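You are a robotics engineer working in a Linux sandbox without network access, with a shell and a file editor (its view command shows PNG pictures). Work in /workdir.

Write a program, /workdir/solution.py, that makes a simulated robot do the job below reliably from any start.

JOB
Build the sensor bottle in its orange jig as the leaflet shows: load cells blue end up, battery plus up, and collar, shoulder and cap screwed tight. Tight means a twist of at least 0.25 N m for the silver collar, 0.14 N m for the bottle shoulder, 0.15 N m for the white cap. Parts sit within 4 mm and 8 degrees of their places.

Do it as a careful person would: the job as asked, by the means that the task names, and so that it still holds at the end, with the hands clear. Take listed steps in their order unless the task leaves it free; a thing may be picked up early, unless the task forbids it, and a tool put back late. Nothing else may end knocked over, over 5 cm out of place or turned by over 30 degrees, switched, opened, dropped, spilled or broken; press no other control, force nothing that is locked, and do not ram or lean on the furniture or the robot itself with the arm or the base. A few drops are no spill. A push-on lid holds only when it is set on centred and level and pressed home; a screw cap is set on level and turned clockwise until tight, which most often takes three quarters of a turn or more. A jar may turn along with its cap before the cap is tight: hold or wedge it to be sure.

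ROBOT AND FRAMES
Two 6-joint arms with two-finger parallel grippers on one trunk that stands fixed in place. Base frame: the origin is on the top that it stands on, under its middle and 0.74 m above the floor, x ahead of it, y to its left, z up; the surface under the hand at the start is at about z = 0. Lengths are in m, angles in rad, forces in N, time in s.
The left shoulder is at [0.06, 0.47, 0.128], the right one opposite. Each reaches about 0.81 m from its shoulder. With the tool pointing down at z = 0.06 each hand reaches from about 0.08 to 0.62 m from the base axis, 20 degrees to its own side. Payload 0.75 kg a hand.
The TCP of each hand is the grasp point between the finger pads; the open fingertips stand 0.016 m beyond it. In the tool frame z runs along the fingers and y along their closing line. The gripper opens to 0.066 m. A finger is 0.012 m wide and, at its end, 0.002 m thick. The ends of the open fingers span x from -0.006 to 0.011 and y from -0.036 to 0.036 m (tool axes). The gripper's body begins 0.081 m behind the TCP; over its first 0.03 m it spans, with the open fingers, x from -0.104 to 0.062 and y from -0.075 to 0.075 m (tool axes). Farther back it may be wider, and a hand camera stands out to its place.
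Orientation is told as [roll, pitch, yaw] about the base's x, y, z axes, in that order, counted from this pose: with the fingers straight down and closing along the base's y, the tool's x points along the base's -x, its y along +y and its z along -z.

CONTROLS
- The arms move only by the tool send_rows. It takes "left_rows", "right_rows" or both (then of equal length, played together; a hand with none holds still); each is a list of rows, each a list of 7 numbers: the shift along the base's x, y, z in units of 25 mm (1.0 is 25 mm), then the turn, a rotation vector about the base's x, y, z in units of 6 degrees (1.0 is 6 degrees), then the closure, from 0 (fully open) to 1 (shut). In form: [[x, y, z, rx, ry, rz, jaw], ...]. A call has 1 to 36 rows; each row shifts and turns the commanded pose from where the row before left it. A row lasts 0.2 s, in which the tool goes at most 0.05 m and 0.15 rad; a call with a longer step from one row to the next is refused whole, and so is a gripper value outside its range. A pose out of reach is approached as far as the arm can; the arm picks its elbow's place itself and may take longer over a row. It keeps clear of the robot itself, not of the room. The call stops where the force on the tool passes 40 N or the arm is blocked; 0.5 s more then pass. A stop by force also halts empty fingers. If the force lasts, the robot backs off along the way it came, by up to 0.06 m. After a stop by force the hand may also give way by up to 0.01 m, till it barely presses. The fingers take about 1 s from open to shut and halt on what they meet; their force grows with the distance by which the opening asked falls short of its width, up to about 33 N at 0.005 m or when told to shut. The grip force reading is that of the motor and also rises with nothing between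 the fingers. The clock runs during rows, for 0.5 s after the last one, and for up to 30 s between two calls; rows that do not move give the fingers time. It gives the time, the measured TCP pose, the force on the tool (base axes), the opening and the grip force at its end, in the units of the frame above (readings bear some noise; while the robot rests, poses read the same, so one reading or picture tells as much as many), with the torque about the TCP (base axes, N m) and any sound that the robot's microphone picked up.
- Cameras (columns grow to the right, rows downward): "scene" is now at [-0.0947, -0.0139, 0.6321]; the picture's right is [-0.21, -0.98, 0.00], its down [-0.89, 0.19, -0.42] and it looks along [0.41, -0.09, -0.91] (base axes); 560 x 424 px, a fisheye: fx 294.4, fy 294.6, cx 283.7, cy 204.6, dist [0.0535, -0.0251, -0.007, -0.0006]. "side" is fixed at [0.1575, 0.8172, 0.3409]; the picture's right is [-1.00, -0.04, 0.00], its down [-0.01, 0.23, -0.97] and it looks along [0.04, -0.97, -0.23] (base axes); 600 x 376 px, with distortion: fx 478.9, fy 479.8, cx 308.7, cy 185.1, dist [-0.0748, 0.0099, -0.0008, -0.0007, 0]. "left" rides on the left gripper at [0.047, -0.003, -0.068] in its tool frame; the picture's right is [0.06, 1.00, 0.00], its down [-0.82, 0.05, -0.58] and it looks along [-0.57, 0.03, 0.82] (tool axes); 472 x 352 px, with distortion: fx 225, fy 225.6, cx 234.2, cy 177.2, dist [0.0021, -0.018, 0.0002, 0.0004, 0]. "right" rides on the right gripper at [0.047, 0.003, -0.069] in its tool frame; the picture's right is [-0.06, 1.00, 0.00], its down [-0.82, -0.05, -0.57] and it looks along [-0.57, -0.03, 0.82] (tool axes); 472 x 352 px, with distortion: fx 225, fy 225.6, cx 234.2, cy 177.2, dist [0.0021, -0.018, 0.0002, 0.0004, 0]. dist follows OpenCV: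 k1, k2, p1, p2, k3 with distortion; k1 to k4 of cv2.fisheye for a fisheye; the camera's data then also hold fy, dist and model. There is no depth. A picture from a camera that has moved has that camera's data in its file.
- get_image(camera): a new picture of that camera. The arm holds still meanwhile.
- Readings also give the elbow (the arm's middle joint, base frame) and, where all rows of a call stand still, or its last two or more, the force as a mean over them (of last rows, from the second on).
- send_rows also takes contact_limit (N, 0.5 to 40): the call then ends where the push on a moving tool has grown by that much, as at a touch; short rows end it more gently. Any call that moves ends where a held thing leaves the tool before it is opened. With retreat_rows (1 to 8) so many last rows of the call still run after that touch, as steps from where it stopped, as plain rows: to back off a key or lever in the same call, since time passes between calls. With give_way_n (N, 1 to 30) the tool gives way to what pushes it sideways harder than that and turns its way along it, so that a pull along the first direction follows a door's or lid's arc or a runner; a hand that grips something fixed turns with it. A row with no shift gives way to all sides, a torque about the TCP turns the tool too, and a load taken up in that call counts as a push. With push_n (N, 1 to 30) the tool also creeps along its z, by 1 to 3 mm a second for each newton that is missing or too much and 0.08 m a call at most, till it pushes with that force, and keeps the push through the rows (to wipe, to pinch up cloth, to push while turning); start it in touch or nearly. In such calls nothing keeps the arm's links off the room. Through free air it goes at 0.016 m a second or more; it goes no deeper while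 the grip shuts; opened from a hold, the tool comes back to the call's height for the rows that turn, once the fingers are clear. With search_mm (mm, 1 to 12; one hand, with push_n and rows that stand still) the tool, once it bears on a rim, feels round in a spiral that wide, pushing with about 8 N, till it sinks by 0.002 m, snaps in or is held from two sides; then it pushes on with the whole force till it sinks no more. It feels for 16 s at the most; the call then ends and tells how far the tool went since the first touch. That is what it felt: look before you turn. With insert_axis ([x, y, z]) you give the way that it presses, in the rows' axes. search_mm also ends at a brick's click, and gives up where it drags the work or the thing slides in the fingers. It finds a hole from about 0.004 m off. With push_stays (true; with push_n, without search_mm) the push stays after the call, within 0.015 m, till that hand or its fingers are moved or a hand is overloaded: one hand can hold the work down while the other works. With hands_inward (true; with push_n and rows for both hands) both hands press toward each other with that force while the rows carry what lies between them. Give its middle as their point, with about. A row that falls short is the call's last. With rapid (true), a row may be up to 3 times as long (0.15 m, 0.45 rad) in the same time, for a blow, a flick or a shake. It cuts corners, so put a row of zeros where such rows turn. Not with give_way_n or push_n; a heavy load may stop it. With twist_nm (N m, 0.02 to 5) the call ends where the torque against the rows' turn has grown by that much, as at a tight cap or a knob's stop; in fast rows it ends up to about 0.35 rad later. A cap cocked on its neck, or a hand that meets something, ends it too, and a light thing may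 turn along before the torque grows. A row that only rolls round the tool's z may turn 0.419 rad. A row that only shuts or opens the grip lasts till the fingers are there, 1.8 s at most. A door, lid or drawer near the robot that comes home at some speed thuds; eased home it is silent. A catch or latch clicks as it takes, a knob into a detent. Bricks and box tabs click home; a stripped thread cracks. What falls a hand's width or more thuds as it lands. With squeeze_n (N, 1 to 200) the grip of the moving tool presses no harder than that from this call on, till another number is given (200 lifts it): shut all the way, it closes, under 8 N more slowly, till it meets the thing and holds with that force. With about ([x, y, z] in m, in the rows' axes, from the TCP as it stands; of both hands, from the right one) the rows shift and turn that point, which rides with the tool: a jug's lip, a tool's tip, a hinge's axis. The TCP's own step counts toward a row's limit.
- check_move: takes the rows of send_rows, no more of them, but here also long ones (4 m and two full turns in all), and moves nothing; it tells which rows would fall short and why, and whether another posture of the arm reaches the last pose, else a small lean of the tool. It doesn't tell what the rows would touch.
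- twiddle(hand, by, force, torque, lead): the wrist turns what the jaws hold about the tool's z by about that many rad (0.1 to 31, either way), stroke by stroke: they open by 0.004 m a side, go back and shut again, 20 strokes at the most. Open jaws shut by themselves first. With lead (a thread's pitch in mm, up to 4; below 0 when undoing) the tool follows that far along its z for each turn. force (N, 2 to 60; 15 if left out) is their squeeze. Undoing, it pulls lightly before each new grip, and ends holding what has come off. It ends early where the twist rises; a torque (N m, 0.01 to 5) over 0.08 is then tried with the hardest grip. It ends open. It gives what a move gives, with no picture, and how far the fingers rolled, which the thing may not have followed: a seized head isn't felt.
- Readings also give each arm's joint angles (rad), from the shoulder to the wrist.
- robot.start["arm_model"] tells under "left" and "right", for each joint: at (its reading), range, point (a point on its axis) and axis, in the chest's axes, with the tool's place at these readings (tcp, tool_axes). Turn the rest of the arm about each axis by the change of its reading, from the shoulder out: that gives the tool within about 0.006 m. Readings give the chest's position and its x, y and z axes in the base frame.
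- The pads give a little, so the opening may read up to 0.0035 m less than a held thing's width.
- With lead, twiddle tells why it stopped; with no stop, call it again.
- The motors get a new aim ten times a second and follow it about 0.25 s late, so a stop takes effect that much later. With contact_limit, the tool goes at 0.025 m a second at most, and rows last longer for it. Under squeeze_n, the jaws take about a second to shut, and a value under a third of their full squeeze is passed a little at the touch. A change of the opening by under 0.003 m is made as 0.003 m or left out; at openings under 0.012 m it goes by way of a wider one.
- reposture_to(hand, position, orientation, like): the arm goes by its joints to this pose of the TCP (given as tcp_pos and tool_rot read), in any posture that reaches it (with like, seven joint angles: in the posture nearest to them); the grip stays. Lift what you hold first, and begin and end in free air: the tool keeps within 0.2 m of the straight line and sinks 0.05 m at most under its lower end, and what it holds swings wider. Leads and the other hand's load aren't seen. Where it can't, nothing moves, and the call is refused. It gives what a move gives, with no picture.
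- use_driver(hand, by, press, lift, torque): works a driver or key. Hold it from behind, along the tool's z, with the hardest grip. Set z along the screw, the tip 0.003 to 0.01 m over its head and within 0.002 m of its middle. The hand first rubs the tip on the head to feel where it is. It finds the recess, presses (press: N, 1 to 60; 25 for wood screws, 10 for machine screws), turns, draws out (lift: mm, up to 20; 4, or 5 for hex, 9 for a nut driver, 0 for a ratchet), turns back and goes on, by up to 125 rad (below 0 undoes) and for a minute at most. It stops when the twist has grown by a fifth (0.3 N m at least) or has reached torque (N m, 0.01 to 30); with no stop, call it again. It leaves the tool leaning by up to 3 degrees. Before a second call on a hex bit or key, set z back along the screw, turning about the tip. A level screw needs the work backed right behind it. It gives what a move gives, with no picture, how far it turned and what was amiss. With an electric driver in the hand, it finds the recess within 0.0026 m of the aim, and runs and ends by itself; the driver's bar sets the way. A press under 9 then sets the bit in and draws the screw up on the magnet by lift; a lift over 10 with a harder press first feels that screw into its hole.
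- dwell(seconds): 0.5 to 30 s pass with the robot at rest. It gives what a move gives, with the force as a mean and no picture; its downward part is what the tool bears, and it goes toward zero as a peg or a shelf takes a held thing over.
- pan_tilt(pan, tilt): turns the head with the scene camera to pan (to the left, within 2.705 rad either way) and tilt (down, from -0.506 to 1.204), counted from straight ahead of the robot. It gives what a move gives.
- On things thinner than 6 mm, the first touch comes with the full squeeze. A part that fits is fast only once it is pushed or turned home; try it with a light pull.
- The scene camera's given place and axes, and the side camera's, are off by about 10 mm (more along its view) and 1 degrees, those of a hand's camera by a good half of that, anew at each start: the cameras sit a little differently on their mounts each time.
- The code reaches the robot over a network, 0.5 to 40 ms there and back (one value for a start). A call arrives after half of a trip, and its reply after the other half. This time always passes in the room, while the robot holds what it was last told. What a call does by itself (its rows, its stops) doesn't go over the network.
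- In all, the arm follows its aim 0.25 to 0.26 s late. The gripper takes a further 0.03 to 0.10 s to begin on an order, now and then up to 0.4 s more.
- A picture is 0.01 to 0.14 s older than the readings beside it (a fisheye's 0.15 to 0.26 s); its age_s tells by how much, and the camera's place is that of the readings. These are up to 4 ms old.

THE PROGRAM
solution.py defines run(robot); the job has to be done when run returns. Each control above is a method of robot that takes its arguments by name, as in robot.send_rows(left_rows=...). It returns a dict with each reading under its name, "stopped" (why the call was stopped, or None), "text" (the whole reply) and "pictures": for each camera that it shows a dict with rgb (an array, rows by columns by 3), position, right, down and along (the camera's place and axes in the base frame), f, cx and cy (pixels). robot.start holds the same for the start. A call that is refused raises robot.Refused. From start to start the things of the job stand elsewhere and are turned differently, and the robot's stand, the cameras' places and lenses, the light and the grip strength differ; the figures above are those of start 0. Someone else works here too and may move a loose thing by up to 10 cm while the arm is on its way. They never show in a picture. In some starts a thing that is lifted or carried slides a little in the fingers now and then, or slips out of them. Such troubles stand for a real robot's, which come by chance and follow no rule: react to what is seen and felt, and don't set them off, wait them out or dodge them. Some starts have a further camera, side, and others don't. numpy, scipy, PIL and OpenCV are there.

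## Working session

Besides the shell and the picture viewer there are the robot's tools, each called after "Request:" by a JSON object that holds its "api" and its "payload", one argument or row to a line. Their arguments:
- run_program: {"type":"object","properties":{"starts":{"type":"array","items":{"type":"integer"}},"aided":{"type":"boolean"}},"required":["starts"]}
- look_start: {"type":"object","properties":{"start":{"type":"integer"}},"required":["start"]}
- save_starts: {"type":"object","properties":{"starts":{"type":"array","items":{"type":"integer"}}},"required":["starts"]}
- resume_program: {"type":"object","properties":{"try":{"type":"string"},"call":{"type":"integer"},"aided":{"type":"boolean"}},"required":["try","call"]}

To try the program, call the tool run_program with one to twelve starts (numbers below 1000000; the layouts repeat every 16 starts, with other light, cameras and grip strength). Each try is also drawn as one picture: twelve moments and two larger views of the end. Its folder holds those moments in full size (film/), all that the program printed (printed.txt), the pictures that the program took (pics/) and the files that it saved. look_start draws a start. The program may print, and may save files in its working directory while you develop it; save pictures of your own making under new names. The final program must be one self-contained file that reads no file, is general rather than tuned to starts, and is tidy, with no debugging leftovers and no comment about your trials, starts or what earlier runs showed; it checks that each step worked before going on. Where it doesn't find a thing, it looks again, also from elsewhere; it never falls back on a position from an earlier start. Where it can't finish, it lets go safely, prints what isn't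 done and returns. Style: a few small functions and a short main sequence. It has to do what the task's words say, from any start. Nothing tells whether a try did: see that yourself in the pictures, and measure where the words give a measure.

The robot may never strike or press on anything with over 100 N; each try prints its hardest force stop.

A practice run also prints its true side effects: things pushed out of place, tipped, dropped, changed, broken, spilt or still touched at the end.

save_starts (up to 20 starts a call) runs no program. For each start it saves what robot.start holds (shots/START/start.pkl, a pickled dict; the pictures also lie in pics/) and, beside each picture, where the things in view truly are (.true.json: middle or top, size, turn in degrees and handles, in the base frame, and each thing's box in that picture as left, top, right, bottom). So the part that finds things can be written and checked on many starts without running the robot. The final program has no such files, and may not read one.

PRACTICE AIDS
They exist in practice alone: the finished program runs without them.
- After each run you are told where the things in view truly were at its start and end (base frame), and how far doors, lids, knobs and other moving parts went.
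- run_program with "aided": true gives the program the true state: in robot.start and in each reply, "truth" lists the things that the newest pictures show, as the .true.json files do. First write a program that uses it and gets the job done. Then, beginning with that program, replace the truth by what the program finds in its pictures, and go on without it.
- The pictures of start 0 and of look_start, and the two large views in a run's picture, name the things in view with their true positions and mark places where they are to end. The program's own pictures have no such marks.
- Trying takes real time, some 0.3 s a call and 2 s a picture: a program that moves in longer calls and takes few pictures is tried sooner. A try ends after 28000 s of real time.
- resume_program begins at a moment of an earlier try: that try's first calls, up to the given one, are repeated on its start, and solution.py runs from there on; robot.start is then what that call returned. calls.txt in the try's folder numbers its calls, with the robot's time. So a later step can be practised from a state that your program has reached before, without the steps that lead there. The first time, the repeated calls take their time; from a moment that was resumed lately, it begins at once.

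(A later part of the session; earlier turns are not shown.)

```bash
cd /workdir/dev && cat h_find.py i_bench.py
```

```text
# ---------------------------------------------------------------- searching a picture

PITCH = 5 * MM
PLAN = np.mgrid[-0.2:0.76:PITCH, -0.76:0.76:PITCH, 0:1][..., 0].transpose(1, 2, 0)


def likeness(view, stuff):
    """How much each pixel looks like this material.  Bare metal shows only by its edges."""
    light, hue = view.tint[..., 0] - TINTS[STUFF["table"], 0], view.tint[..., 1:]
    grey, wanted = norm(hue) < 0.08, TINTS[STUFF[stuff], 1:]
    if stuff == "table":
        return np.clip(2 - np.abs(light + 0.02) / 0.04, 0, 1) * grey
    if stuff == "white":
        return np.clip(light / 0.04, 0, 4) * grey
    if stuff == "black":
        return np.clip(-2 - light / 0.05, 0, 1) * grey
    if stuff == "metal":
        edges = np.abs(light - cv2.GaussianBlur(light, (0, 0), 2)) / 0.01
        return np.clip(edges - 0.3, 0, 1) * cv2.erode(np.float32(grey & (light > -0.17)), np.ones((5, 5)))
    return np.clip(3 * hue @ wanted / (wanted @ wanted) - 0.7, 0, 1) * np.maximum(unit(hue) @ unit(wanted), 0) ** 12


def uncovered(view, things):
    """Which pixels show none of these things."""
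    free = np.ones(view.rgb.shape[:2], np.float32)
    for thing in things:
        points = apply(inv(view.T), thing.cloud)
        pixels = view.project(points[points[:, 2] > 0.3 * norm(points)])
        if len(pixels):
            cv2.fillConvexPoly(free, cv2.convexHull(pixels.round().astype(np.int32)), 0)
    return cv2.erode(free, np.ones((3, 3)))


def candidates(view, known, faces, stuffs, rests, furniture=False):
    """Scores and poses, best first, at which these materials of a shape stand out from the table.

    The shape may lie anywhere in any of the given rests.  The known things hide what is behind them.
    """
    @cache
    def layer(stuff, level):
        """The likeness of the points at this level over the table, less that of their surroundings."""
        pixels = np.float32(view.project(apply(inv(view.T), PLAN + Z * level * 2 * PITCH)))
        like, seen = (cv2.remap(image, pixels, None, cv2.INTER_LINEAR) for image in (likes[stuff], free))
        around = cv2.blur(like, window) / (cv2.blur(seen, window) + 1e-3)
        return around if stuff == "table" else np.clip(like - seen * around, -1, 1)

    def score(stuff, rest):
        cells = np.round(apply(rest, marks[stuff]) / PITCH / [1, 1, 2]).astype(int)
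        return np.maximum(sum(np.roll(layer(stuff, level), (-x, -y), (0, 1)) for x, y, level in cells), 0) / len(cells)

    free = uncovered(view, known)
    likes = {stuff: np.float32(likeness(view, stuff) * free) for stuff in [*stuffs, "table"]}
    marks = {stuff: Mesh([face for face in faces if face[1] == stuff]).samples(300 // len(stuffs)) for stuff in stuffs}
    window = (int(np.ptp(np.concatenate([*marks.values()]), axis=0).max() / PITCH) + 14,) * 2
    scores = np.array([np.prod([score(stuff, rest) for stuff in stuffs], 0) ** (1 / len(stuffs)) for rest in rests])
    scores *= PLAN[..., 0] > 0.2 if furniture else np.clip(2 * layer("table", 0) - 0.4, 0, 1)
    peaks = np.argwhere((scores == maximum_filter(scores, (1, 9, 9))) & (scores > max(0.08, 0.7 * scores.max())))
    ranked = sorted(map(tuple, peaks), key=scores.__getitem__)[:-20:-1]
    return [(scores[rest, x, y], pose(PLAN[x, y]) @ rests[rest]) for rest, x, y in ranked]


def turns(first, last, step, rest=pose()):
    return [pose(turn=Z * yaw * DEG) @ rest for yaw in range(first, last, step)]


SOCKETS = {
    "weight": [pose(Z * 6 * MM)],
    "cell": [pose(np.array([-30, y, 6]) * MM) for y in RACK_ROWS],
    "pad": [pose(np.array([30, y, 6]) * MM, Z * np.pi) for y in RACK_ROWS],
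}
LOOKS = {
    "leaflet": (["white"], turns(-40, 41, 4), True),
    "jig": (["orange", "green"], turns(-45, 45, 9)),
    "rack": (["blue", "black", "white"], turns(0, 360, 6)),
    "stand": (["brass", "white"], turns(-45, 45, 15)),
    "scope": (["black"], turns(-20, 21, 5), True),
    "bin": (["blue"], [pose()], True),
    "shoulder": (["green"], [pose()] + turns(0, 360, 20, LYING)),
    "board": (["purple"], [pose()]),
    "battery": (["yellow"], [pose()]),
    "ring": (["teal"], [pose()]),
    "collar": (["metal"], [pose()]),
    "cap": (["white"], [pose()]),
}
CONTENTS = {"rack": ["cell", "pad"], "stand": ["weight"]}


def whole(kind):
    """The faces of a thing and of what it holds at the start."""
    faces = SHAPES[kind] + SHAPES["frame"] * (kind == "jig")
    return faces + [face for part in CONTENTS.get(kind, []) for T in SOCKETS[part]
                    for face in placed(SHAPES[part], pose(T[:3, 3] / MM, T[:3, :3]))]


def search(view, known, kind):
    """The pose at which the picture shows this kind of thing on the table, or None."""
    faces, to_camera, best, found = whole(kind), inv(view.T), 0.7, None
    mesh, doubt = Mesh(faces), spread([8, 8, 0.1], [0.1, 0.1, 8], to_camera[:3, :3])
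    for score, T in candidates(view, known, faces, *LOOKS[kind]):
        near = [Body(thing.mesh, to_camera @ thing.T) for thing in known if norm((thing.T - T)[:2, 3]) < 0.25]
        body = best_fit(view, mesh, [to_camera @ T], doubt, 6, near)
        worth = np.sqrt(score * body.count) * body.match
        if worth > best and body.match > 0.35:
            best, found = worth, view.T @ body.T
            chosen = body  # dev
    note("search", *((view, [chosen]) if found is not None else (None, None)), kind, best, None if found is None else found[:3, 3] / MM)
    return found


# ---------------------------------------------------------------- the bench

class Bench:
    """The arms and everything that is known to be on the table."""

    def __init__(self, robot):
        self.robot, self.slots = robot, {}
        self.arms = [Arm(robot, side) for side in ("left", "right")]
        self.things = [Thing("foot", pose(arm.chain.shoulder * [1, 1, 0])) for arm in self.arms]
        self.things.append(Thing("mast", pose()))

    def other(self, arm):
        return self.arms[arm is self.arms[0]]

    def all(self, kind):
        return [thing for thing in self.things if thing.kind == kind]

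    def one(self, kind):
        return self.all(kind)[0]

    def add(self, kind, T):
        """Notes a thing that has been found, and what it holds."""
        thing = Thing(kind, T, Place(T))
        self.things += [thing] + [Thing("frame", T)] * (kind == "jig")
        for part in CONTENTS.get(kind, []):
            for socket in SOCKETS[part]:
                place = Place(T @ socket, 0.019 if part == "weight" else 0.014, thing, drop=0.005)
                self.things.append(Thing(part, place.T @ pose(turn=Y * 3 * DEG * (part == "pad")), place))
        return thing

    def free_slots(self, kind):
        return [slot for slot in self.slots[kind] if all(part.place is not slot for part in self.things)]

    def travel(self, arm, q):
        arm.follow(Space(self, arm).route(q))

    def park(self, arm):
        if norm(arm.q - PARKED) > 0.1:
            self.travel(arm, PARKED)

    def see(self, arm, doubts, reach=10, view=None):
        """Fits the given things, whose poses have these covariances, to a new picture."""
        view = view or arm.look()
        if arm.held:
            arm.held.T = view.T @ inv(arm.calibration.mount) @ arm.held.in_hand
        to_camera, bodies = inv(view.T), {}
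        turn = both(to_camera[:3, :3])
        for thing in self.things:
            if thing in doubts:
                bodies[thing] = Body(thing.mesh, to_camera @ thing.T, turn @ doubts[thing] @ turn.T)
            elif thing.kind not in FURNITURE and any(norm((thing.T - other.T)[:2, 3]) < 0.16 for other in doubts):
                bodies[thing] = Body(thing.mesh, to_camera @ thing.T)
        fit(view, [*bodies.values(), *arm.finger_bodies()], reach)
        for body in bodies.values():
            body.place = view.T @ body.T
            body.view = view  # dev
        return bodies


PARKED = np.array([0.0, -0.35, 1.75, 0, 1.7, 0])
FURNITURE = ("foot", "mast", "leaflet", "scope", "bin")
LOOSE = ("shoulder", "board", "battery", "ring", "collar", "cap")


def viewpoints(bench, arm, target, count):
    """Postures, as unlike each other as can be, from which the hand's camera sees this point."""
    space, found = Space(bench, arm), []
    for yaw in range(0, 360, 20):
        for tilt, distance in ((0, 0.24), (20, 0.25), (40, 0.28), (55, 0.32)):
            R = pose(turn=Z * yaw * DEG) @ pose(turn=-Y * tilt * DEG) @ pose(turn=TOOL_DOWN)
            sight = arm.told_mount[:3, 3] + distance * unit(np.array([-0.3, 0, 1]))
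            q = arm.calibration.joints(pose(target) @ R @ pose(-sight), 2)
            if strain(q) is not None and strain(q) < 1 and space.room(q, arm.OPEN) > 0.029:
                found.append((q, tilt))
    if not found:
        return []
    chosen = [min(found, key=lambda entry: strain(entry[0]) + entry[1] / 100)[0]]
    while len(chosen) < min(count, len(found)):
        chosen.append(max(found, key=lambda entry: min(norm(entry[0] - q) for q in chosen) - entry[1] / 100)[0])
    return chosen


def overview(bench, pan):
    """A picture from the head.  The arms' feet in it tell where the camera truly is."""
    bench.robot.pan_tilt(pan=pan, tilt=1.2)
    bench.robot.dwell(seconds=0.5)
    view = View(bench.robot.get_image(camera="scene")["pictures"]["scene"])
    feet = Mesh([face for foot in bench.all("foot") for face in placed(FOOT, pose(foot.T[:3, 3] / MM))])
    A = lever_arm(inv(view.T)[:3, 3])
    body = best_fit(view, feet, [inv(view.T)], A @ spread(8, 0.8) @ A.T, 15)
    note("overview", view, [body], gap(view.T, inv(body.T)))
    if body.match > 0.5:
        view.T = inv(body.T)
    return view


def look_round(bench, middles=()):
    """Pictures of the table: from the head, and then from the hands round about these points."""
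    for arm in bench.arms:
        bench.park(arm)
    for pan in (-0.3, 0.2, -0.8):
        yield overview(bench, pan)
    for arm in bench.arms:
        yield arm.look()
    for middle, arm in product(middles, bench.arms):
        for q in viewpoints(bench, arm, middle, 3):
            bench.travel(arm, q)
            yield arm.look()
        bench.park(arm)


def survey(bench):
    """Finds the jig, the holders with their parts, the furniture and as many loose parts as show."""
    for view in look_round(bench):
        for kind in LOOKS:
            T = None if bench.all(kind) else search(view, bench.things, kind)
            if T is not None:
                bench.add(kind, T)
        missing = [kind for kind in ("leaflet", "jig", "rack", "stand") if not bench.all(kind)]
        if not missing:
            return
    raise Setback(f"the {missing[0]} is nowhere to be seen")


def find(bench, kind, part=None):
    """Looks for a part on the table till it is seen, and notes where the other loose parts are now."""
    middles = [thing.T[:3, 3] * [1, 1, 0] for thing in [part, bench.one("jig"), bench.one("stand")] if thing]
    others = [thing for thing in bench.things
              if thing is not part and thing.kind in LOOSE and thing.place and not thing.place.holder]
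    for view in look_round(bench, middles):
        for other in others if view.fisheye else []:
            T = search(view, [thing for thing in bench.things if thing not in (part, other)], other.kind)
            if T is not None:
                other.T, other.place = T, Place(T)
        T = search(view, [thing for thing in bench.things if thing is not part], kind)
        if T is not None:
            part = part or bench.add(kind, T)
            part.T, part.place = T, Place(T)
            return part
    raise Setback(f"the {kind} is nowhere to be seen")


def find_mount(arm, views):
    """Where the camera sits on the hand, from where these pictures show the open fingers."""
    told = inv(arm.told_mount)
    guesses = [pose(Z * depth * MM) @ told for depth in range(-16, 17, 4)]
    fingers, knuckles = Mesh(finger_faces(arm.OPEN)), Body(Mesh(knuckle_faces(arm.OPEN)), told)
    bodies = [best_fit(view, fingers, guesses, spread(5, 0.6), 35, [knuckles]) for view in views]
    best = max(body.match for body in bodies)
    note("fingers", None, None, arm.side, *[x for body in bodies for x in ("\n     ", gap(told, body.T), body.match)])
    return inv(moved(told, np.median([gap(told, body.T) for body in bodies if body.match > best - 0.15], axis=0)))


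def calibrate(bench, arm):
    """Finds where the camera sits on the hand, and the arm's errors, from pictures of the jig."""
    jig, landmark, shots = bench.one("jig"), Mesh(SHAPES["jig"] + SHAPES["frame"]), []
    for q in viewpoints(bench, arm, jig.T[:3, 3] + Z * 0.04, 5):
        bench.travel(arm, q)
        shots.append((arm.q, arm.look()))
    bench.park(arm)
    arm.calibration = Calibration(arm.chain, find_mount(arm, [view for _, view in shots]))
    for q, view in shots:
        expected = inv(arm.calibration.doubt(q)[0]) @ jig.T
        body = best_fit(view, landmark, [pose(Z * depth) @ expected for depth in (-0.015, 0, 0.015)],
                        spread(10, 4), 40, arm.finger_bodies())
        note("calibrate", view, [body], arm.side, gap(expected, body.T))
        if body.match > 0.6:
            camera = jig.T @ inv(body.T)
            A = both(camera[:3, :3]) @ lever_arm(-body.T[:3, 3])
            arm.calibration.learn(q, camera, 4 * A @ body.doubt @ A.T)
```

```bash
cd /workdir/dev && cat b_vis.py c_shapes.py d_calib.py
```

```text
# ---------------------------------------------------------------- fitting models to pictures

COLOURS = {
    "table": (130, 130, 130), "orange": (180, 88, 35), "green": (40, 125, 50),
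    "hole": (12, 25, 12), "black": (32, 32, 32), "blue": (50, 85, 165),
    "white": (195, 192, 185), "brass": (150, 105, 25), "purple": (68, 32, 95),
    "yellow": (190, 150, 30), "teal": (40, 135, 135), "metal": (135, 135, 135),
    "finger": (32, 32, 32),
}
STUFF = {name: i for i, name in enumerate(COLOURS)}


def tint(rgb):
    """Brightness (as a logarithm) and two hue values that hardly change with the light."""
    rgb = np.asarray(rgb, np.float32)
    r, g, b = rgb[..., 0], rgb[..., 1], rgb[..., 2]
    total = r + g + b + 60
    return np.stack([0.25 * np.log(total), (r - g) / total, (r + g - 2 * b) / total / 1.7], -1)


TINTS = tint(list(COLOURS.values()))


class Mesh:
    """Triangles with a material each, and the edges between them."""

    def __init__(self, faces):
        tris = [(f[0], f[i], f[i + 1], STUFF[m]) for f, m in faces for i in range(1, len(f) - 1)]
        corners = np.array([t[:3] for t in tris], float) * MM
        normals = np.cross(corners[:, 1] - corners[:, 0], corners[:, 2] - corners[:, 0])
        keep = norm(normals) > 1e-12
        self.corners, self.normals = corners[keep], unit(normals[keep] * 1e6)
        self.stuff, self.areas = np.array([t[3] for t in tris])[keep], norm(normals[keep]) / 2
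        sides = {}
        for i, tri in enumerate(np.round(self.corners, 6).tolist()):
            for a, b in ((0, 1), (1, 2), (2, 0)):
                sides.setdefault(tuple(sorted((tuple(tri[a]), tuple(tri[b])))), []).append(i)
        self.edges = np.array(list(sides))
        self.beside = np.array([(f[0], f[-1]) for f in sides.values()])
        a, b = self.beside.T
        self.sharp = ((a == b) | (self.stuff[a] != self.stuff[b])
                      | (np.sum(self.normals[a] * self.normals[b], 1) < 0.8))

    def cloud(self, spacing):
        """Points all over the surface, about so many millimetres apart."""
        return self.samples(int(self.areas.sum() / (spacing * MM) ** 2) + 1)

    def samples(self, count):
        share = np.cumsum(self.areas) / self.areas.sum()
        chosen = np.searchsorted(share, (np.arange(count) + 0.5) / count)
        weights = np.random.default_rng(0).dirichlet([0.7] * 3, count)
        return np.einsum("ij,ijk->ik", weights, self.corners[chosen])


class Body:
    """A mesh at a pose in the camera's frame.  With a covariance, the pose is to be fitted."""

    def __init__(self, mesh, T, cov=None):
        self.mesh, self.T, self.prior, self.cov = mesh, T, T, cov
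        self.match, self.count, self.doubt = 0.0, 0, cov


class View:
    """One picture and its lens."""

    def __init__(self, picture):
        self.rgb = picture["rgb"].astype(np.float32)
        self.focal = np.array([picture["f"], picture["fy"]])
        self.centre = np.array([picture["cx"], picture["cy"]])
        self.dist = np.array(picture["dist"], float)
        self.fisheye = picture["model"] == "fisheye"
        axes = np.array([picture["right"], picture["down"], picture["along"]]).T
        self.T = pose(picture["position"], Rotation.from_matrix(axes).as_matrix())
        pixels = self.rgb[::4, ::4].reshape(-1, 3)
        grey = pixels[(np.ptp(pixels, axis=1) < 0.25 * pixels.max(1)) & (pixels.max(1) > 75)]
        if len(grey) > 200:
            self.rgb *= (135 / np.median(grey, axis=0)).astype(np.float32)
        self.tint = tint(self.rgb)

    def project(self, points):
        """Pixels of points given in the camera's frame."""
        xy = points[..., :2] / np.maximum(points[..., 2:], 1e-3)
        r2 = np.sum(xy ** 2, -1, keepdims=True)
        if self.fisheye:
            r = np.sqrt(r2) + 1e-9
            t = np.arctan(r)
            xy = xy * t * (1 + sum(k * t ** (2 * i + 2) for i, k in enumerate(self.dist))) / r
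        else:
            k1, k2, p1, p2, k3 = self.dist
            r2 = np.minimum(r2, 2.5)
            p = np.array([p2, p1])
            xy = xy * (1 + k1 * r2 + k2 * r2 ** 2 + k3 * r2 ** 3 + 2 * (xy @ p)[..., None]) + r2 * p
        return xy * self.focal + self.centre

    def ray(self, pixels):
        """Directions (z = 1) of pixels in the camera's frame."""
        pixels = np.asarray(pixels, float)
        xy = (pixels - self.centre) / self.focal
        for _ in range(25):
            rays = np.concatenate([xy, np.ones_like(xy[..., :1])], -1)
            xy = xy + (pixels - self.project(rays)) / self.focal
        return rays

    def inside(self, pixels, margin=3):
        size = np.array(self.rgb.shape[1::-1])
        return np.all((pixels > margin) & (pixels < size - 1 - margin), -1)


def first_hits(rays, corners):
    """For each ray (z = 1), the index of the nearest triangle that it meets (or -1), and its depth."""
    a, b, c = corners.transpose(1, 0, 2)
    sides = np.stack([np.cross(b, c), np.cross(c, a), np.cross(a, b)])
    sides /= np.sum(a * sides[0], 1)[:, None] + 1e-30
    flat = corners[..., :2] / np.maximum(corners[..., 2:], 1e-4)
    low, high = flat.min(1), flat.max(1)
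    hits, depths = np.full(len(rays), -1), np.full(len(rays), np.inf)
    for batch in np.array_split(np.argsort(rays[:, 0]), len(rays) // 100 + 1):
        near = np.flatnonzero(np.all((high >= rays[batch, :2].min(0, initial=9))
                                     & (low <= rays[batch, :2].max(0, initial=-9)), 1))
        if len(near):
            weights = sides[:, near] @ rays[batch].T
            nearness = np.where(weights.min(0) >= 0, weights.sum(0), 0)
            hits[batch] = np.where(nearness.max(0) > 0, near[nearness.argmax(0)], -1)
            depths[batch] = 1 / (nearness.max(0) + 1e-9)
    return hits, depths


def outline(view, bodies, spacing=2.5):
    """For each body: points and directions of its visible edges, and the materials beside them."""
    corners = [apply(b.T, b.mesh.corners) for b in bodies]
    front = [np.sum(c[:, 0] * (b.mesh.normals @ b.T[:3, :3].T), 1) < 0 for b, c in zip(bodies, corners)]
    shown = np.flatnonzero(np.concatenate(front))
    scene = np.concatenate(corners)[shown]
    stuff = np.concatenate([b.mesh.stuff for b in bodies])
    result = []
    for body, facing in zip(bodies, front):
        if body.cov is None:
            result.append(None)
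            continue
        f = facing[body.mesh.beside]
        chosen = (f[:, 0] != f[:, 1]) | (body.mesh.sharp & f.any(1))
        ends = body.mesh.edges[chosen]
        pixels = view.project(apply(body.T, ends))
        total = np.r_[0, np.cumsum(np.minimum(norm(pixels[:, 1] - pixels[:, 0]), 400))]
        marks = np.arange(spacing / 2, total[-1], spacing)
        edge = np.searchsorted(total, marks) - 1
        along = ends[edge, 1] - ends[edge, 0]
        points = ends[edge, 0] + along * ((marks - total[edge]) / np.diff(total)[edge])[:, None]
        seen = apply(body.T, points)
        rays = seen / np.maximum(seen[:, 2:], 1e-3)
        keep = (seen[:, 2] > 0.02) & (norm(rays[:, :2]) < 1.6) & view.inside(view.project(seen))
        points, along, rays = points[keep], unit(along[keep]), rays[keep]
        across = unit(np.cross(rays, along @ body.T[:3, :3].T) * [1, 1, 0]) * 2e-4
        hits, depths = first_hits(np.r_[rays - across, rays + across], scene)
        visible = depths.reshape(2, -1).max(0) > seen[keep, 2] - 0.3 * MM
        sides = np.where(hits < 0, STUFF["table"], stuff[shown[hits]]).reshape(2, -1).T
        visible &= np.any(sides != STUFF["finger"], axis=1)
        result.append((points[visible], along[visible], sides[visible]))
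    return result


def edge_normals(view, T, points, along):
    seen = apply(T, points)
    pixels = view.project(seen)
    tangent = unit(view.project(seen + 1e-4 * along @ T[:3, :3].T) - pixels)
    return seen, pixels, np.c_[-tangent[:, 1], tangent[:, 0]]


def edge_evidence(view, pixels, normals, sides, reach):
    """Along each normal: offsets, the picture's contrast there, and how it suits the materials."""
    offsets = np.arange(-reach - 0.5, reach + 0.6, 0.5)
    line = pixels[:, None] + offsets[:, None] * normals[:, None]
    tangent = np.c_[normals[:, 1], -normals[:, 0]][:, None]
    grids = [(line + k * tangent).astype(np.float32) for k in (-1, 0, 1)]
    rgb = sum(cv2.remap(view.rgb, g, None, cv2.INTER_CUBIC, borderMode=cv2.BORDER_REPLICATE)
              for g in grids) / 3
    contrast = norm(rgb[:, 2:] - rgb[:, :-2])
    tints = tint(np.maximum(rgb, 0))
    wide = np.pad(tints, ((0, 0), (1, 1), (0, 0)), "edge")
    change = wide[:, 4:] - wide[:, :-4]
    expected = TINTS[sides[:, 1]] - TINTS[sides[:, 0]]
    size = norm(expected)[:, None]
    known = np.sum(change * expected[:, None], 2) / (size + 1e-6)
    suits = np.clip(known / (0.3 * size + 0.01), 0, 1) * np.clip(known / (norm(change) + 1e-6), 0, 1)
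    shading = np.abs(change[..., 0])
    blind = 0.5 * np.clip(shading / 0.06, 0, 1) * (shading / (norm(change) + 1e-6)) ** 4
    return offsets[1:-1], contrast, np.where(size > 0.07, suits, blind)


def pose_slopes(view, T, seen, pixels, normals):
    """How far each edge moves along its normal for a shift and turn of the body."""
    shift = np.stack([np.sum((view.project(seen + 1e-5 * e) - pixels) * normals, 1) / 1e-5
                      for e in np.eye(3)], 1)
    return np.c_[shift, np.cross(seen - T[:3, 3], shift)]


def slide_into_place(view, body, edges, reach):
    """Coarse fit: the shift across the picture, then each other likely change, that suits best."""
    def score(shifts):
        index = np.clip(np.round((shifts - offsets[0]) * 2).astype(int), 0, len(offsets) - 1)
        return suits[np.arange(len(points)), index].mean(1)

    points, along, sides = (e[::1 + len(e) // 400] for e in edges)
    seen, pixels, normals = edge_normals(view, body.T, points, along)
    offsets, _, suits = edge_evidence(view, pixels, normals, sides, int(reach * 1.5))
    suits = cv2.blur(cv2.dilate(suits.astype(np.float32), np.ones((1, 3))), (5, 1))
    grid = np.mgrid[-reach:reach + 1, -reach:reach + 1].reshape(2, -1).T
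    shift = grid[np.argmax(score(grid @ normals.T) * (1 - 0.15 * (norm(grid) / reach) ** 2))]
    slopes = pose_slopes(view, body.T, seen, pixels, normals)
    lhs = slopes.T @ slopes / len(points) * 4 + np.linalg.inv(body.cov)
    step = np.linalg.solve(lhs, slopes.T @ (normals @ shift) / len(points) * 4)
    root = np.linalg.cholesky(body.cov)
    for mode in np.linalg.svd(slopes @ root, full_matrices=False)[2] @ root.T:
        sizes = np.linspace(-1, 1, 31) * min(3, reach / np.abs(slopes @ mode).max())
        step += mode * sizes[np.argmax(score((step + sizes[:, None] * mode) @ slopes.T) - 0.002 * sizes ** 2)]
    body.T = moved(body.T, step)


def nearest_edges(view, pixels, normals, sides, reach):
    """The offset of the best edge near each point, and how far it is to be trusted."""
    offsets, contrast, suits = edge_evidence(view, pixels, normals, sides, int(reach + 1))
    mid = contrast[:, 1:-1]
    peak = (mid >= contrast[:, :-2]) & (mid > contrast[:, 2:])
    worth = peak * suits[:, 1:-1] * np.clip(mid / 14, 0, 1)
    best = (worth * np.exp(-0.5 * (offsets[1:-1] / (0.7 * reach)) ** 2)).argmax(1)
    rows = np.arange(len(best))
    a, b, c = (contrast[rows, best + k] for k in range(3))
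    fine = np.clip(0.25 * (a - c) / (a - 2 * b + c - 1e-6), -0.25, 0.25)
    return offsets[best + 1] + fine, worth[rows, best]


def refine(view, body, edges, reach):
    """One round of the fine fit.  All edges between the same two materials may be a little off alike."""
    points, along, sides = edges
    seen, pixels, normals = edge_normals(view, body.T, points, along)
    found, worth = nearest_edges(view, pixels, normals, sides, reach)
    pairs = sides.min(1) * len(STUFF) + sides.max(1)
    blur = (pairs[:, None] == np.unique(pairs)) * np.sign(sides[:, :1] - sides[:, 1:]) * 0.2
    slopes = np.c_[pose_slopes(view, body.T, seen, pixels, normals), blur]
    stiff, (back, step) = np.eye(slopes.shape[1]), np.zeros((2, slopes.shape[1]))
    stiff[:6, :6], back[:6] = np.linalg.inv(body.cov), gap(body.T, body.prior)
    for width in (1.5 * reach, reach, 0.7 * reach, 0.7 * reach):
        weight = worth * np.clip(1 - ((found - slopes @ step) / width) ** 2, 0, 1) ** 2
        lhs = slopes.T * weight @ slopes + stiff
        step = np.linalg.solve(lhs, slopes.T @ (weight * found) + stiff @ back)
    body.T = moved(body.T, step[:6])
    clear = norm(TINTS[sides[:, 1]] - TINTS[sides[:, 0]]) > 0.07
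    clear = clear if clear.sum() > 0.25 * len(clear) else ~clear
    good = (np.abs(found - slopes @ step) < 1.0) & (worth > 0.15)
    body.match, body.count, body.doubt = good[clear].mean(), int(good.sum()), np.linalg.inv(lhs)[:6, :6]


def fit(view, bodies, reach=12):
    """Fits the poses of all bodies that have a covariance; the others only hide things."""
    for stage in ((0,), (5, 4, 3), (2.5, 2, 1.5), (1.5, 1.5))[0 if reach else 1:]:
        for body, edges in zip(bodies, outline(view, bodies)):
            if edges is None or len(edges[0]) < 12:
                continue
            for width in stage:
                refine(view, body, edges, width) if width else slide_into_place(view, body, edges, reach)


def best_fit(view, mesh, guesses, cov, reach, others=()):
    """Fits the mesh from each of these poses.  Returns the body that suits the picture best."""
    bodies = [Body(mesh, T, cov) for T in guesses]
    for body in bodies:
        fit(view, [body, *others], reach)
    best = max(bodies, key=lambda body: body.match)
    fit(view, [best, *others], 4)
    return best


# ---------------------------------------------------------------- shapes (in millimetres)

def lathe(profile, stuff, at=(0, 0), steps=48):
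    """Faces of a turned shape.  The profile's (radius, height) points run up its outside."""
    angles = np.linspace(0, 2 * np.pi, steps + 1)
    rings = [np.c_[at[0] + r * np.cos(angles), at[1] + r * np.sin(angles), np.full(steps + 1, z)]
             for r, z in profile]
    stuff = [stuff] * len(profile) if isinstance(stuff, str) else stuff
    return [([a[i], a[i + 1], b[i + 1], b[i]], m)
            for a, b, m in zip(rings, rings[1:], stuff) for i in range(steps)]


def loft(lower, upper, stuff):
    """Faces of the solid between two convex outlines, both anticlockwise from above."""
    n = len(lower)
    walls = [[lower[i], lower[(i + 1) % n], upper[(i + 1) % n], upper[i]] for i in range(n)]
    return [(face, stuff) for face in walls + [lower[::-1], upper]]


def rectangle(x, y, z, length, width):
    return [(x + a * length / 2, y + b * width / 2, z) for a, b in ((-1, -1), (1, -1), (1, 1), (-1, 1))]


def block(x, y, length, width, bottom, top, stuff):
    return loft(rectangle(x, y, bottom, length, width), rectangle(x, y, top, length, width), stuff)


def placed(faces, T):
    return [(apply(T, face), stuff) for face, stuff in faces]


def finger_faces(width):
    """The two fingertips at this opening, in the tool's frame."""
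    def section(z, x0, x1, y0, y1):
        return rectangle((x0 + x1) / 2, (width + y0 + y1) / 2, z, x1 - x0, y1 - y0)
    return mirrored(loft(section(-26, -17.4, 16.5, 4.3, 20.3), section(16, -1.6, 8.4, -0.1, 1.4), "finger"))


def knuckle_faces(width):
    return mirrored(block(0, width / 2 + 20, 66, 34, -55, -24, "finger"))


def mirrored(faces):
    return faces + [([(x, -y, z) for x, y, z in face[::-1]], stuff) for face, stuff in faces]


def pad_faces():
    """A curved black shell on a white spine, whose foot is the tab that goes into the slot."""
    def arc(radius, angle, z):
        return radius * np.cos(angle) - PAD_RADIUS, radius * np.sin(angle), z
    angles, faces = np.linspace(-40, 40, 11) * DEG, block(0, 0, 3.5, 16, 0, 90.05, "white")
    for a, b in zip(angles, angles[1:]):
        stave = loft(*([arc(26.9, a, z), arc(31, a, z), arc(31, b, z), arc(26.9, b, z)]
                       for z in (14.8, 90)), "black")
        faces += [stave[i] for i in (1, 3, 4, 5) + (0,) * bool(a == angles[0]) + (2,) * bool(b == angles[-1])]
    return faces


def frame_faces():
    """The green base with its eight slots, and the tube."""
    faces = lathe([(0, 17.5), (31, 17.5), (31, BASE_TOP), (0, BASE_TOP)], "green")
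    faces += lathe([(10.5, BASE_TOP), (10.5, TUBE_TOP), (7.4, TUBE_TOP), (7.4, 100), (0, 100)],
                   ["metal", "metal", "hole", "hole"])
    slots = [(rectangle(CELL_RADIUS, 0, BASE_TOP + 0.02, 8.8, 12.8), "hole"),
             (rectangle(PAD_RADIUS, 0, BASE_TOP + 0.02, 4.3, 16.8), "hole")]
    return faces + [face for turn in QUARTERS for face in placed(slots, turn)]


def rack_faces():
    faces = block(0, 0, 116, 230, 0, 5, "white")
    for y in RACK_ROWS:
        faces += block(-30, y, 16.4, 20.2, 5, 20, "white") + block(30, y, 15, 30, 5, 20, "white")
    return faces


BASE_TOP, TUBE_TOP, CELL_RADIUS, PAD_RADIUS = 42, 126, 16.65, 25.3
RACK_ROWS = (-82.5, -27.5, 27.5, 82.5)
QUARTERS = [pose(turn=Z * k * 90 * DEG) for k in range(4)]
SHAPES = {
    "jig": block(0, 0, 100.3, 100.3, 0, 5, "orange"),
    "frame": frame_faces(),
    "rack": rack_faces(),
    "stand": block(0, 0, 44, 44, 0, 5, "white") + lathe([(12.2, 5), (12.2, 25), (8.7, 25), (8.7, 5)], "white"),
    "weight": lathe([(0, 0), (7, 0), (7, 111), (0, 111)], "brass"),
    "cell": block(0, 0, 8, 12, 0, 54.4, "metal") + block(0, 0, 8, 12, 54.4, 64, "blue"),
    "pad": pad_faces(),
    "collar": lathe([(0, 0), (30.8, 0), (30.8, 5), (25, 5), (25, 29), (22.7, 29), (22.7, 24), (0, 24)],
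                    "metal"),
    "board": lathe([(0, 0), (22.3, 0), (22.3, 1.8), (15.3, 1.8), (15.3, 13), (12.7, 13), (12.7, 2), (0, 2)],
                   "purple"),
    "battery": lathe([(0, 0), (12.1, 0), (12.1, 21), (9.7, 21), (0, 21)], ["yellow"] * 3 + ["metal"]),
    "shoulder": lathe([(0, 25), (28, 25), (28, 0), (30.8, 0), (30.8, 29.5), (17.4, 58.2), (12.9, 58.2),
                       (12.9, 79), (0, 79)], "green"),
    "ring": lathe([(14.3, 0), (21.2, 0), (21.2, 8.5), (14.3, 8.5), (14.3, 0)], "teal"),
    "cap": lathe([(0, 0), (16.8, 0), (16.8, 16.7), (0, 16.7)], "white"),
}


# ---------------------------------------------------------------- where a hand truly is

class Calibration:
    """Learns one arm's errors from the camera poses that pictures of fixed things give.

    The errors: joint zeros (6), joint gains (6), sag under gravity (6), the arm's footing (6)
    and the camera's mount (6).
    """

    SPREAD = np.r_[[0.04] * 6, [0.008] * 6, [0.03] * 6, 0.015, 0.015, 0.003, 0.003, 0.003, 0.02,
                   [0.001] * 3, [0.008] * 3]

    def __init__(self, chain, mount):
        self.chain, self.first_mount = chain, mount
        self.errors, self.cov, self.sightings = np.zeros(30), np.diag(self.SPREAD ** 2), []

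    @property
    def mount(self):
        return moved(self.first_mount, self.errors[24:])

    @property
    def footing(self):
        return moved(pose(self.chain.shoulder), self.errors[18:24]) @ pose(-self.chain.shoulder)

    def drivers(self, q):
        """What the gain and the sag of each joint are multiplied with."""
        return q - [1.0, 0.3, 1.2, 0, 1.5, 0], self.chain.levers(q) + [0, 0.4, 0.25, 0, 0, 0]

    def tool(self, q):
        """The tool's true pose at these joint readings."""
        zeros, gains, sags = self.errors[:18].reshape(3, 6)
        swing, load = self.drivers(q)
        return self.footing @ self.chain.forward(q + zeros + gains * swing + sags * load)

    def joints(self, goal, rounds=3):
        """The joint readings at which the tool truly has this pose, or None."""
        back, zeros = inv(self.footing), self.errors[:6]
        q = self.chain.inverse(back @ goal, lambda q: back @ self.tool(q - zeros), rounds)
        return None if q is None else q - zeros

    def camera(self, q):
        """The camera's pose, and how it depends on the errors."""
        tool = self.tool(q)
        camera = tool @ self.mount
        swing, load = self.drivers(q)
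        J = self.chain.jacobian(q + self.errors[:6], camera[:3, 3])
        return camera, np.c_[J, J * swing, J * load, lever_arm(camera[:3, 3] - self.chain.shoulder),
                             both(tool[:3, :3])]

    def doubt(self, q):
        """The camera's pose and its covariance."""
        camera, H = self.camera(q)
        return camera, H @ self.cov @ H.T + wobble(camera)

    def learn(self, q, camera, cov):
        self.sightings.append((q, camera, np.linalg.inv(cov + wobble(camera))))
        for _ in range(3):
            lhs, rhs = np.diag(self.SPREAD ** -2), -self.errors / self.SPREAD ** 2
            for q, camera, weight in self.sightings:
                expected, H = self.camera(q)
                miss = gap(expected, camera)
                weight = weight / max(1.0, miss @ weight @ miss / 40) if len(self.sightings) > 4 else weight
                lhs, rhs = lhs + H.T @ weight @ H, rhs + H.T @ weight @ miss
            self.cov = np.linalg.inv(lhs)
            self.errors = self.errors + self.cov @ rhs


def both(R):
    """Turns a shift and a rotation vector together."""
    return np.kron(np.eye(2), R)


def lever_arm(offset):
    """Carries a shift and turn over to a point at this offset."""
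    A = np.eye(6)
    A[:3, 3:] = np.cross(np.eye(3), offset).T
    return A


def spread(shift, turn, axes=np.eye(3)):
    """A pose's covariance from its likely errors in mm and degrees along the given axes."""
    sigma = np.r_[np.ones(3) * shift * MM, np.ones(3) * turn * DEG]
    return both(axes) @ np.diag(sigma ** 2) @ both(axes).T


def wobble(camera):
    """What no calibration explains: play in the joints and noise in the readings."""
    A = lever_arm(-0.1 * camera[:3, 2])
    return A @ spread(0.35, 0.12) @ A.T
```

```bash
cd /workdir && grep -h "stroke\|TIGHT" runs/041_start6/log.txt | cut -c1-260; grep -c . runs/041_start6/calls.txt; grep -i "sound\|click\|thud\|crack" runs/041_start6/calls.txt | head; python - <<'E'
import pickle
s=pickle.load(open('/workdir/shots/0/start.pkl','rb'))
print([k for k in s])
print(s['text'][-600:] if 'text' in s else None)
E
```

```text
 661 stroke collar [15 15 10 13 11 13 11 13 10 12 11 12 11 11  9 12 15 14 11 12  9 16 15 17 15 15 21 12 17 14 17 13 15 17] [253.5 -70.1 122.1] [252.7 -72.6 146.6]
 711 stroke collar [13 15  9 13 12 14 16 16 16 14 15 14 19 11 17 13 15 15 14 16 15 13 17 15 19 13 16 18 14 18 10 15 17] [252.8 -70.5 120.5] [250.8 -72.5 147.1]
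 763 stroke collar [15 11 16 11 13 13 13 13 11 12 16 15 12 13 14 10 15 13 17 10 12 14 16 13 15 11 17 14 14 12 15 15  8] [253.  -70.5 118.5] [253.5 -71.3 144.1]
 805 stroke collar [12 15  9 17 15 10 13 12 13 14 12 13 16 12 20 26 44 62 89] [253.1 -70.1 116.7] [252.2 -70.6 143.8]
 812 TIGHT collar turns 3.06 [[-0.1 -0.3  0.8] mm [ 0.1 -0.   0.5] deg] [([0.255, -0.07, 0.131], -108.0, 0)] [([0.255, -0.07, 0.066], -91.0, 0)]
1113 stroke shoulder [13 13 15 14 10 10 11 14 15 17 10 11 13 14 11 15 13 11 11 11 13 17 14 15 17 16 18 14 13 16 13 17 12] [252.9 -70.3 129.8] [249.3 -71.5 205.3]
1163 stroke shoulder [ 6 13 12 10 11 11 10 10 10 17 13 15 14 11 16 13 15 16 10 11 14 14 14 16 14 16 13 17 18 16 14 15 12] [252.9 -70.3 127.2] [249.6 -72.  203.5]
1200 stroke shoulder [ 9  9 10  9 14 10 10 15 26 27 32 37 35] [252.8 -70.3 124.5] [252.5 -70.7 201.6]
1209 TIGHT shoulder turns 2.00 [[-0.6  0.3  0.2] mm [ 0.4 -0.3  0.2] deg] [([0.255, -0.07, 0.163], -11.0, 0)] [([0.255, -0.07, 0.066], -91.0, 0)]
1350 stroke cap [11 13 12  6 12  5  8  7 11 12 12 18 13 13 12 14 11 10 16 15 15 13 13 13 15 13  9 12 15 13 12 10  8] [253.7 -69.3 198. ] [253.6 -70.4 215.6]
1400 stroke cap [ 9 11  7 15 13 10 16 13 14 14 13  9 13 15 11 13 17 13 10 15 13 12 13 16 11 17 15 12 12 16 11 12 12] [253.3 -70.2 194.7] [249.5 -71.5 214. ]
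1438 stroke cap [12  8  7 10 11 12 14 14 15 15 12 16 13 12 10 11 10 21 36 42] [253.  -69.4 192.2] [250.2 -69.1 210. ]
1445 TIGHT cap turns 2.23 [[-0.4 -0.3  1.2] mm [ 0.2 -0.1  0.7] deg] [([0.255, -0.07, 0.198], -178.0, 0)] [([0.255, -0.07, 0.066], -91.0, 0)]
1446
['stopped', 'text', 'clock', 'left_tcp_pos', 'left_tool_rot', 'left_force', 'left_wrist_torque', 'left_gripper_width', 'left_finger_force', 'left_joint angles', 'left_elbow', 'right_tcp_pos', 'right_tool_rot', 'right_force', 'right_wrist_torque', 'right_gripper_width', 'right_finger_force', 'right_joint angles', 'right_elbow', 'chest position', 'chest axes', 'head pan, tilt', 'pictures', 'arm_model']
2]
left_gripper_width: 0.066
left_finger_force: 0.1
left_joint angles: [0.707, 0.12, 0.0, 1.395, -0.002, 1.646, 0.703]
left_elbow: [0.132, 0.408, 0.4187]
right_tcp_pos: [0.3486, -0.0508, 0.2335]
right_tool_rot: [-0.019, 0.014, 0.005]
right_force: [1.3, 1.9, 1.1]
right_wrist_torque: [-0.05, 0.03, 0.01]
right_gripper_width: 0.066
right_finger_force: 0.0
right_joint angles: [0.967, 0.674, 0.0, 0.527, 0.002, 1.963, 0.96]
right_elbow: [0.193, -0.2779, 0.325]
chest position: [-0.0, -0.0001, 0.1279]
chest axes: [[1.0, -0.0004, 0.0], [0.0004, 1.0, 0.0], [0.0, 0.0, 1.0]]
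head pan, tilt: [-0.211, 1.138]
```

```bash
cd /workdir && grep -h "PLACED\|BOTTOM\|PECK\|checkpoint\|plan" runs/041_start6/log.txt | cut -c1-200 | head -90; tail -5 runs/041_start6/calls.txt | cut -c1-300
```

```text
  28 === checkpoint calibrated real 62 s
  28 plan weight 0.32 right w14 t10 -> direct
  72 PECK weight height 6.8 [[ 0.3 -0.6  6.8] mm [ 0.  -0.5 -0.2] deg] [2.6, 1.6, 2.5]
  73 BOTTOM [[0.3 0.4 6.9] mm [ 0.  -0.3 -0.3] deg]
  82 PLACED weight [[ 1.2 -1.5  0.1] mm [-0.9 -0.2  0.3] deg] [([0.255, -0.07, 0.082], -60.0, 0)] [([0.255, -0.07, 0.066], -90.0, 0)]
  82 === checkpoint weight real 99 s
  82 plan cell 3.02 left w12 t-12 -> [237 -70] up
 109 PECK cell height 5.6 [[-1.5  0.4  5.6] mm [ 0.7 -0.1 -0.3] deg] [3.4, -13.6, 0.8]
 110 BOTTOM [[-1.4 -0.1  4.7] mm [ 0.6 -0.  -0.4] deg]
 118 PLACED cell [[1.4 0.4 0.1] mm [-0.5 -1.2 -1. ] deg] [([0.239, -0.07, 0.058], -179.0, 0)] [([0.255, -0.07, 0.066], -90.0, 0)]
 118 plan cell 0.90 right w12 t22 -> direct
 159 PECK cell height 5.6 [[-0.8  0.8  5.6] mm [ 0.6 -0.4 -0.5] deg] [2.0, 4.4, 3.4]
 160 BOTTOM [[-0.2  1.1  5.7] mm [ 0.7 -0.5 -0.3] deg]
 168 PLACED cell [[-0.   1.8 -0.3] mm [1.  0.3 0.4] deg] [([0.255, -0.087, 0.058], -90.0, 0)] [([0.255, -0.07, 0.066], -90.0, 0)]
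 168 === checkpoint cell real 177 s
 168 plan cell 0.69 left w12 t22 -> direct
 204 PECK cell height 6.1 [[-0.5 -1.   6.1] mm [-0.8 -0.4  0.3] deg] [2.0, -5.6, 3.0]
 205 BOTTOM [[-0.4 -1.3  6.1] mm [-0.8 -0.3  0.3] deg]
 213 PLACED cell [[ 0.1 -2.2 -0.3] mm [-1.6 -0.2  3. ] deg] [([0.255, -0.053, 0.058], -90.0, 0)] [([0.255, -0.07, 0.066], -90.0, 0)]
 213 === checkpoint cell real 215 s
 213 plan cell 0.60 right w12 t-4 -> direct
 255 PECK cell height 13.4 [[ 0.4  0.8 13.4] mm [ 0.7 -0.2  0. ] deg] [-0.5, -5.9, 9.9]
 274 PECK cell height 6.0 [[-0.8  0.3  6. ] mm [ 0.6  0.2 -0.4] deg] [-0.5, 0.0, 3.4]
 275 BOTTOM [[-1.2  0.2  6.1] mm [ 0.4  0.1 -0.4] deg]
 284 PLACED cell [[ 0.2 -0.1 -0.3] mm [ 0.5  0.3 -2.1] deg] [([0.271, -0.07, 0.058], 180.0, 0)] [([0.255, -0.07, 0.066], -90.0, 0)]
 284 === checkpoint cell real 274 s
 284 plan cell 0.60 left w12 t-12 -> direct
 314 PECK cell height 6.5 [[0.1 0.3 6.5] mm [-0.1  0.1 -0.3] deg] [1.5, -4.5, 2.1]
 315 BOTTOM [[-0.   0.2  6.4] mm [-0.5  0.3 -0.5] deg]
 323 PLACED cell [[-1.8  1.4  0.2] mm [ 0.3  1.7 -1. ] deg] [([0.238, -0.07, 0.058], 179.0, 0)] [([0.255, -0.07, 0.066], -91.0, 0)]
 323 === checkpoint cell real 309 s
 323 plan pad 2.03 left w8 t15 -> direct
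 375 PECK pad height 13.5 [[ 0.9 -3.  13.5] mm [-1.  -0.4 -0.1] deg] [3.3, -8.2, 11.3]
 382 PECK pad height 6.4 [[-0.4 -0.8  6.4] mm [0.3 0.1 0.1] deg] [6.6, -16.1, 1.1]
 383 BOTTOM [[ 0.2 -0.6  6.5] mm [ 0.4  0.2 -0.1] deg]
 391 PLACED pad [[0.1 0.6 0.2] mm [ 0.6 -0.6  1. ] deg] [([0.28, -0.07, 0.072], 0.0, 0)] [([0.255, -0.07, 0.066], -90.0, 0)]
 391 === checkpoint pad real 374 s
 391 plan pad 1.30 left w8 t-5 -> direct
 421 PECK pad height 13.3 [[-0.1 -1.  13.3] mm [-0.8 -0.4 -0.1] deg] [2.6, -6.1, 14.3]
 431 PECK pad height 6.1 [[-0.7  0.2  6.1] mm [ 0.1  0.1 -0.1] deg] [-0.2, 1.2, 1.4]
 432 BOTTOM [[-1.2  0.6  6.2] mm [0.2 0.2 0.2] deg]
 442 PLACED pad [[ 0.2 -0.2  0.2] mm [ 0.2 -0.2 -2.9] deg] [([0.255, -0.045, 0.072], 89.0, 0)] [([0.255, -0.07, 0.066], -90.0, 0)]
 442 === checkpoint pad real 421 s
 442 plan pad 1.10 right w8 t10 -> direct
 488 PECK pad height 13.0 [[ 0.   1.1 13. ] mm [ 0.9 -0.4  0.3] deg] [-0.8, -0.9, 16.6]
 501 PECK pad height 1.8 [[-0.6 -0.7  1.8] mm [-0.4  0.2 -0. ] deg] [-2.2, -1.9, 1.1]
 502 BOTTOM [[-0.8 -0.7  1.6] mm [-0.2  0.1  0.2] deg]
 510 PLACED pad [[-0.3 -0.6  0.2] mm [ 0.4 -1.1  0.2] deg] [([0.255, -0.096, 0.072], -90.0, 0)] [([0.255, -0.071, 0.066], -90.0, 0)]
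 510 === checkpoint pad real 482 s
 510 plan pad 0.94 left w8 t5 -> direct
 540 PECK pad height 5.6 [[ 0.1 -0.5  5.6] mm [0.4 0.4 0.1] deg] [2.1, -10.9, 3.0]
 541 BOTTOM [[ 0.5 -0.5  5.4] mm [0.6 0.2 0.2] deg]
 551 PLACED pad [[ 0.5 -0.3  0.4] mm [ 0.5  0.4 -2.3] deg] [([0.229, -0.07, 0.072], 179.0, 0)] [([0.255, -0.07, 0.066], -90.0, 0)]
 551 === checkpoint pad real 520 s
 555 plan collar 0.25 right w50 t0 -> direct
 605 PECK collar height 0.3 [[-0.1  1.3  0.3] mm [ 1.5 -0.2 -0.4] deg] [2.9, 4.8, 14.3]
 606 BOTTOM [[-0.3  0.3  0.5] mm [ 1.2  0.2 -0.4] deg]
 614 PLACED collar [[0.2 0.2 3.3] mm [2.1 0.2 2.6] deg] [([0.255, -0.07, 0.138], -87.0, 0)] [([0.255, -0.07, 0.066], -90.0, 0)]
 812 === checkpoint collar real 808 s
 816 plan board 1.05 right w31 t0 -> direct
 866 PECK board height -1.7 [[-0.6  0.6 -1.7] mm [ 2.1 -0.8 -0.2] deg] [1.7, 5.6, 11.9]
 867 BOTTOM [[-0.3  0.6 -1.2] mm [ 2.1 -1.1 -0.1] deg]
 873 PLACED board [[ 0.2  0.2 -0.3] mm [ 8.4 -4.3  2.1] deg] [([0.254, -0.071, 0.147], 138.0, 0)] [([0.255, -0.07, 0.066], -90.0, 0)]
 873 === checkpoint board real 878 s
 877 plan battery 0.35 right w24 t0 -> direct
 897 plan battery 0.35 right w24 t0 -> direct
 938 PECK battery height -0.1 [[-0.3  0.5 -0.1] mm [ 2.3 -0.9 -0.2] deg] [3.6, 7.0, 13.3]
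 939 BOTTOM [[-0.1  0.5  0.1] mm [ 1.6 -0.2 -0.2] deg]
 945 PLACED battery [[-0.8 -0.2  0.3] mm [-2.   2.4  0.3] deg] [([0.255, -0.07, 0.153], -126.0, 0)] [([0.255, -0.07, 0.066], -90.0, 0)]
 945 === checkpoint battery real 955 s
 949 plan shoulder 3.33 left w26 t74 -> [120  60] up
 997 PECK shoulder height 2.1 [[-1.3 -3.1  2.1] mm [-0.7  0.6  0.1] deg] [0.6, -2.2, 12.1]
 998 BOTTOM [[ 0.8 -1.9  2.3] mm [ 0.2 -0.9  0.2] deg]
1004 PLACED shoulder [[0. 0. 0.] mm [0. 0. 0.] deg] [([0.122, 0.056, 0.04], 2.0, 2)] [([0.255, -0.07, 0.066], -90.0, 0)]
1004 plan shoulder 0.10 right w26 t0 -> direct
1064 PECK shoulder height 0.4 [[-0.6  0.8  0.4] mm [ 2.4 -1.2  0.1] deg] [3.4, 6.2, 13.9]
1065 BOTTOM [[-0.1  0.2  0.8] mm [ 1.1 -0.3  0.1] deg]
1072 PLACED shoulder [[-0.4  0.1  0.4] mm [-0.2  0.1  0.3] deg] [([0.255, -0.07, 0.169], -12.0, 0)] [([0.255, -0.07, 0.066], -90.0, 0)]
1209 === checkpoint shoulder real 1267 s
1213 plan ring 0.89 right w42 t0 -> direct
1252 PECK ring height -0.7 [[-0.7  0.3 -0.7] mm [ 1.1 -0.3  0.3] deg] [2.9, 5.3, 12.7]
1253 BOTTOM [[ 0.1  0.6 -1.3] mm [ 2.3 -0.4  0.3] deg]
1261 PLACED ring [[-0.5  0.6 -1.4] mm [ 5.   0.7 -0.4] deg] [([0.254, -0.07, 0.186], -98.0, 0)] [([0.255, -0.07, 0.066], -91.0, 0)]
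1261 === checkpoint ring real 1316 s
1265 plan cap 1.28 right w34 t15 -> direct
1302 PECK cap height 1.2 [[-0.4  1.4  1.2] mm [ 0.6 -0.2 -0.2] deg] [0.8, 1.3, 12.7]
1303 BOTTOM [[-0.2  0.6  0.9] mm [ 0.4  0.1 -0.4] deg]
1309 PLACED cap [[ 0.3 -0.1  1.4] mm [ 0.3 -0.5 -8. ] deg] [([0.255, -0.07, 0.205], -96.0, 0)] [([0.255, -0.07, 0.066], -90.0, 0)]
1445 === checkpoint cap real 1589 s
1442 1684.7 s send_rows
1443 1686.0 s send_rows
1444 1687.2 s send_rows
1445 1687.2 s get_image
1446 1693.0 s send_rows
```

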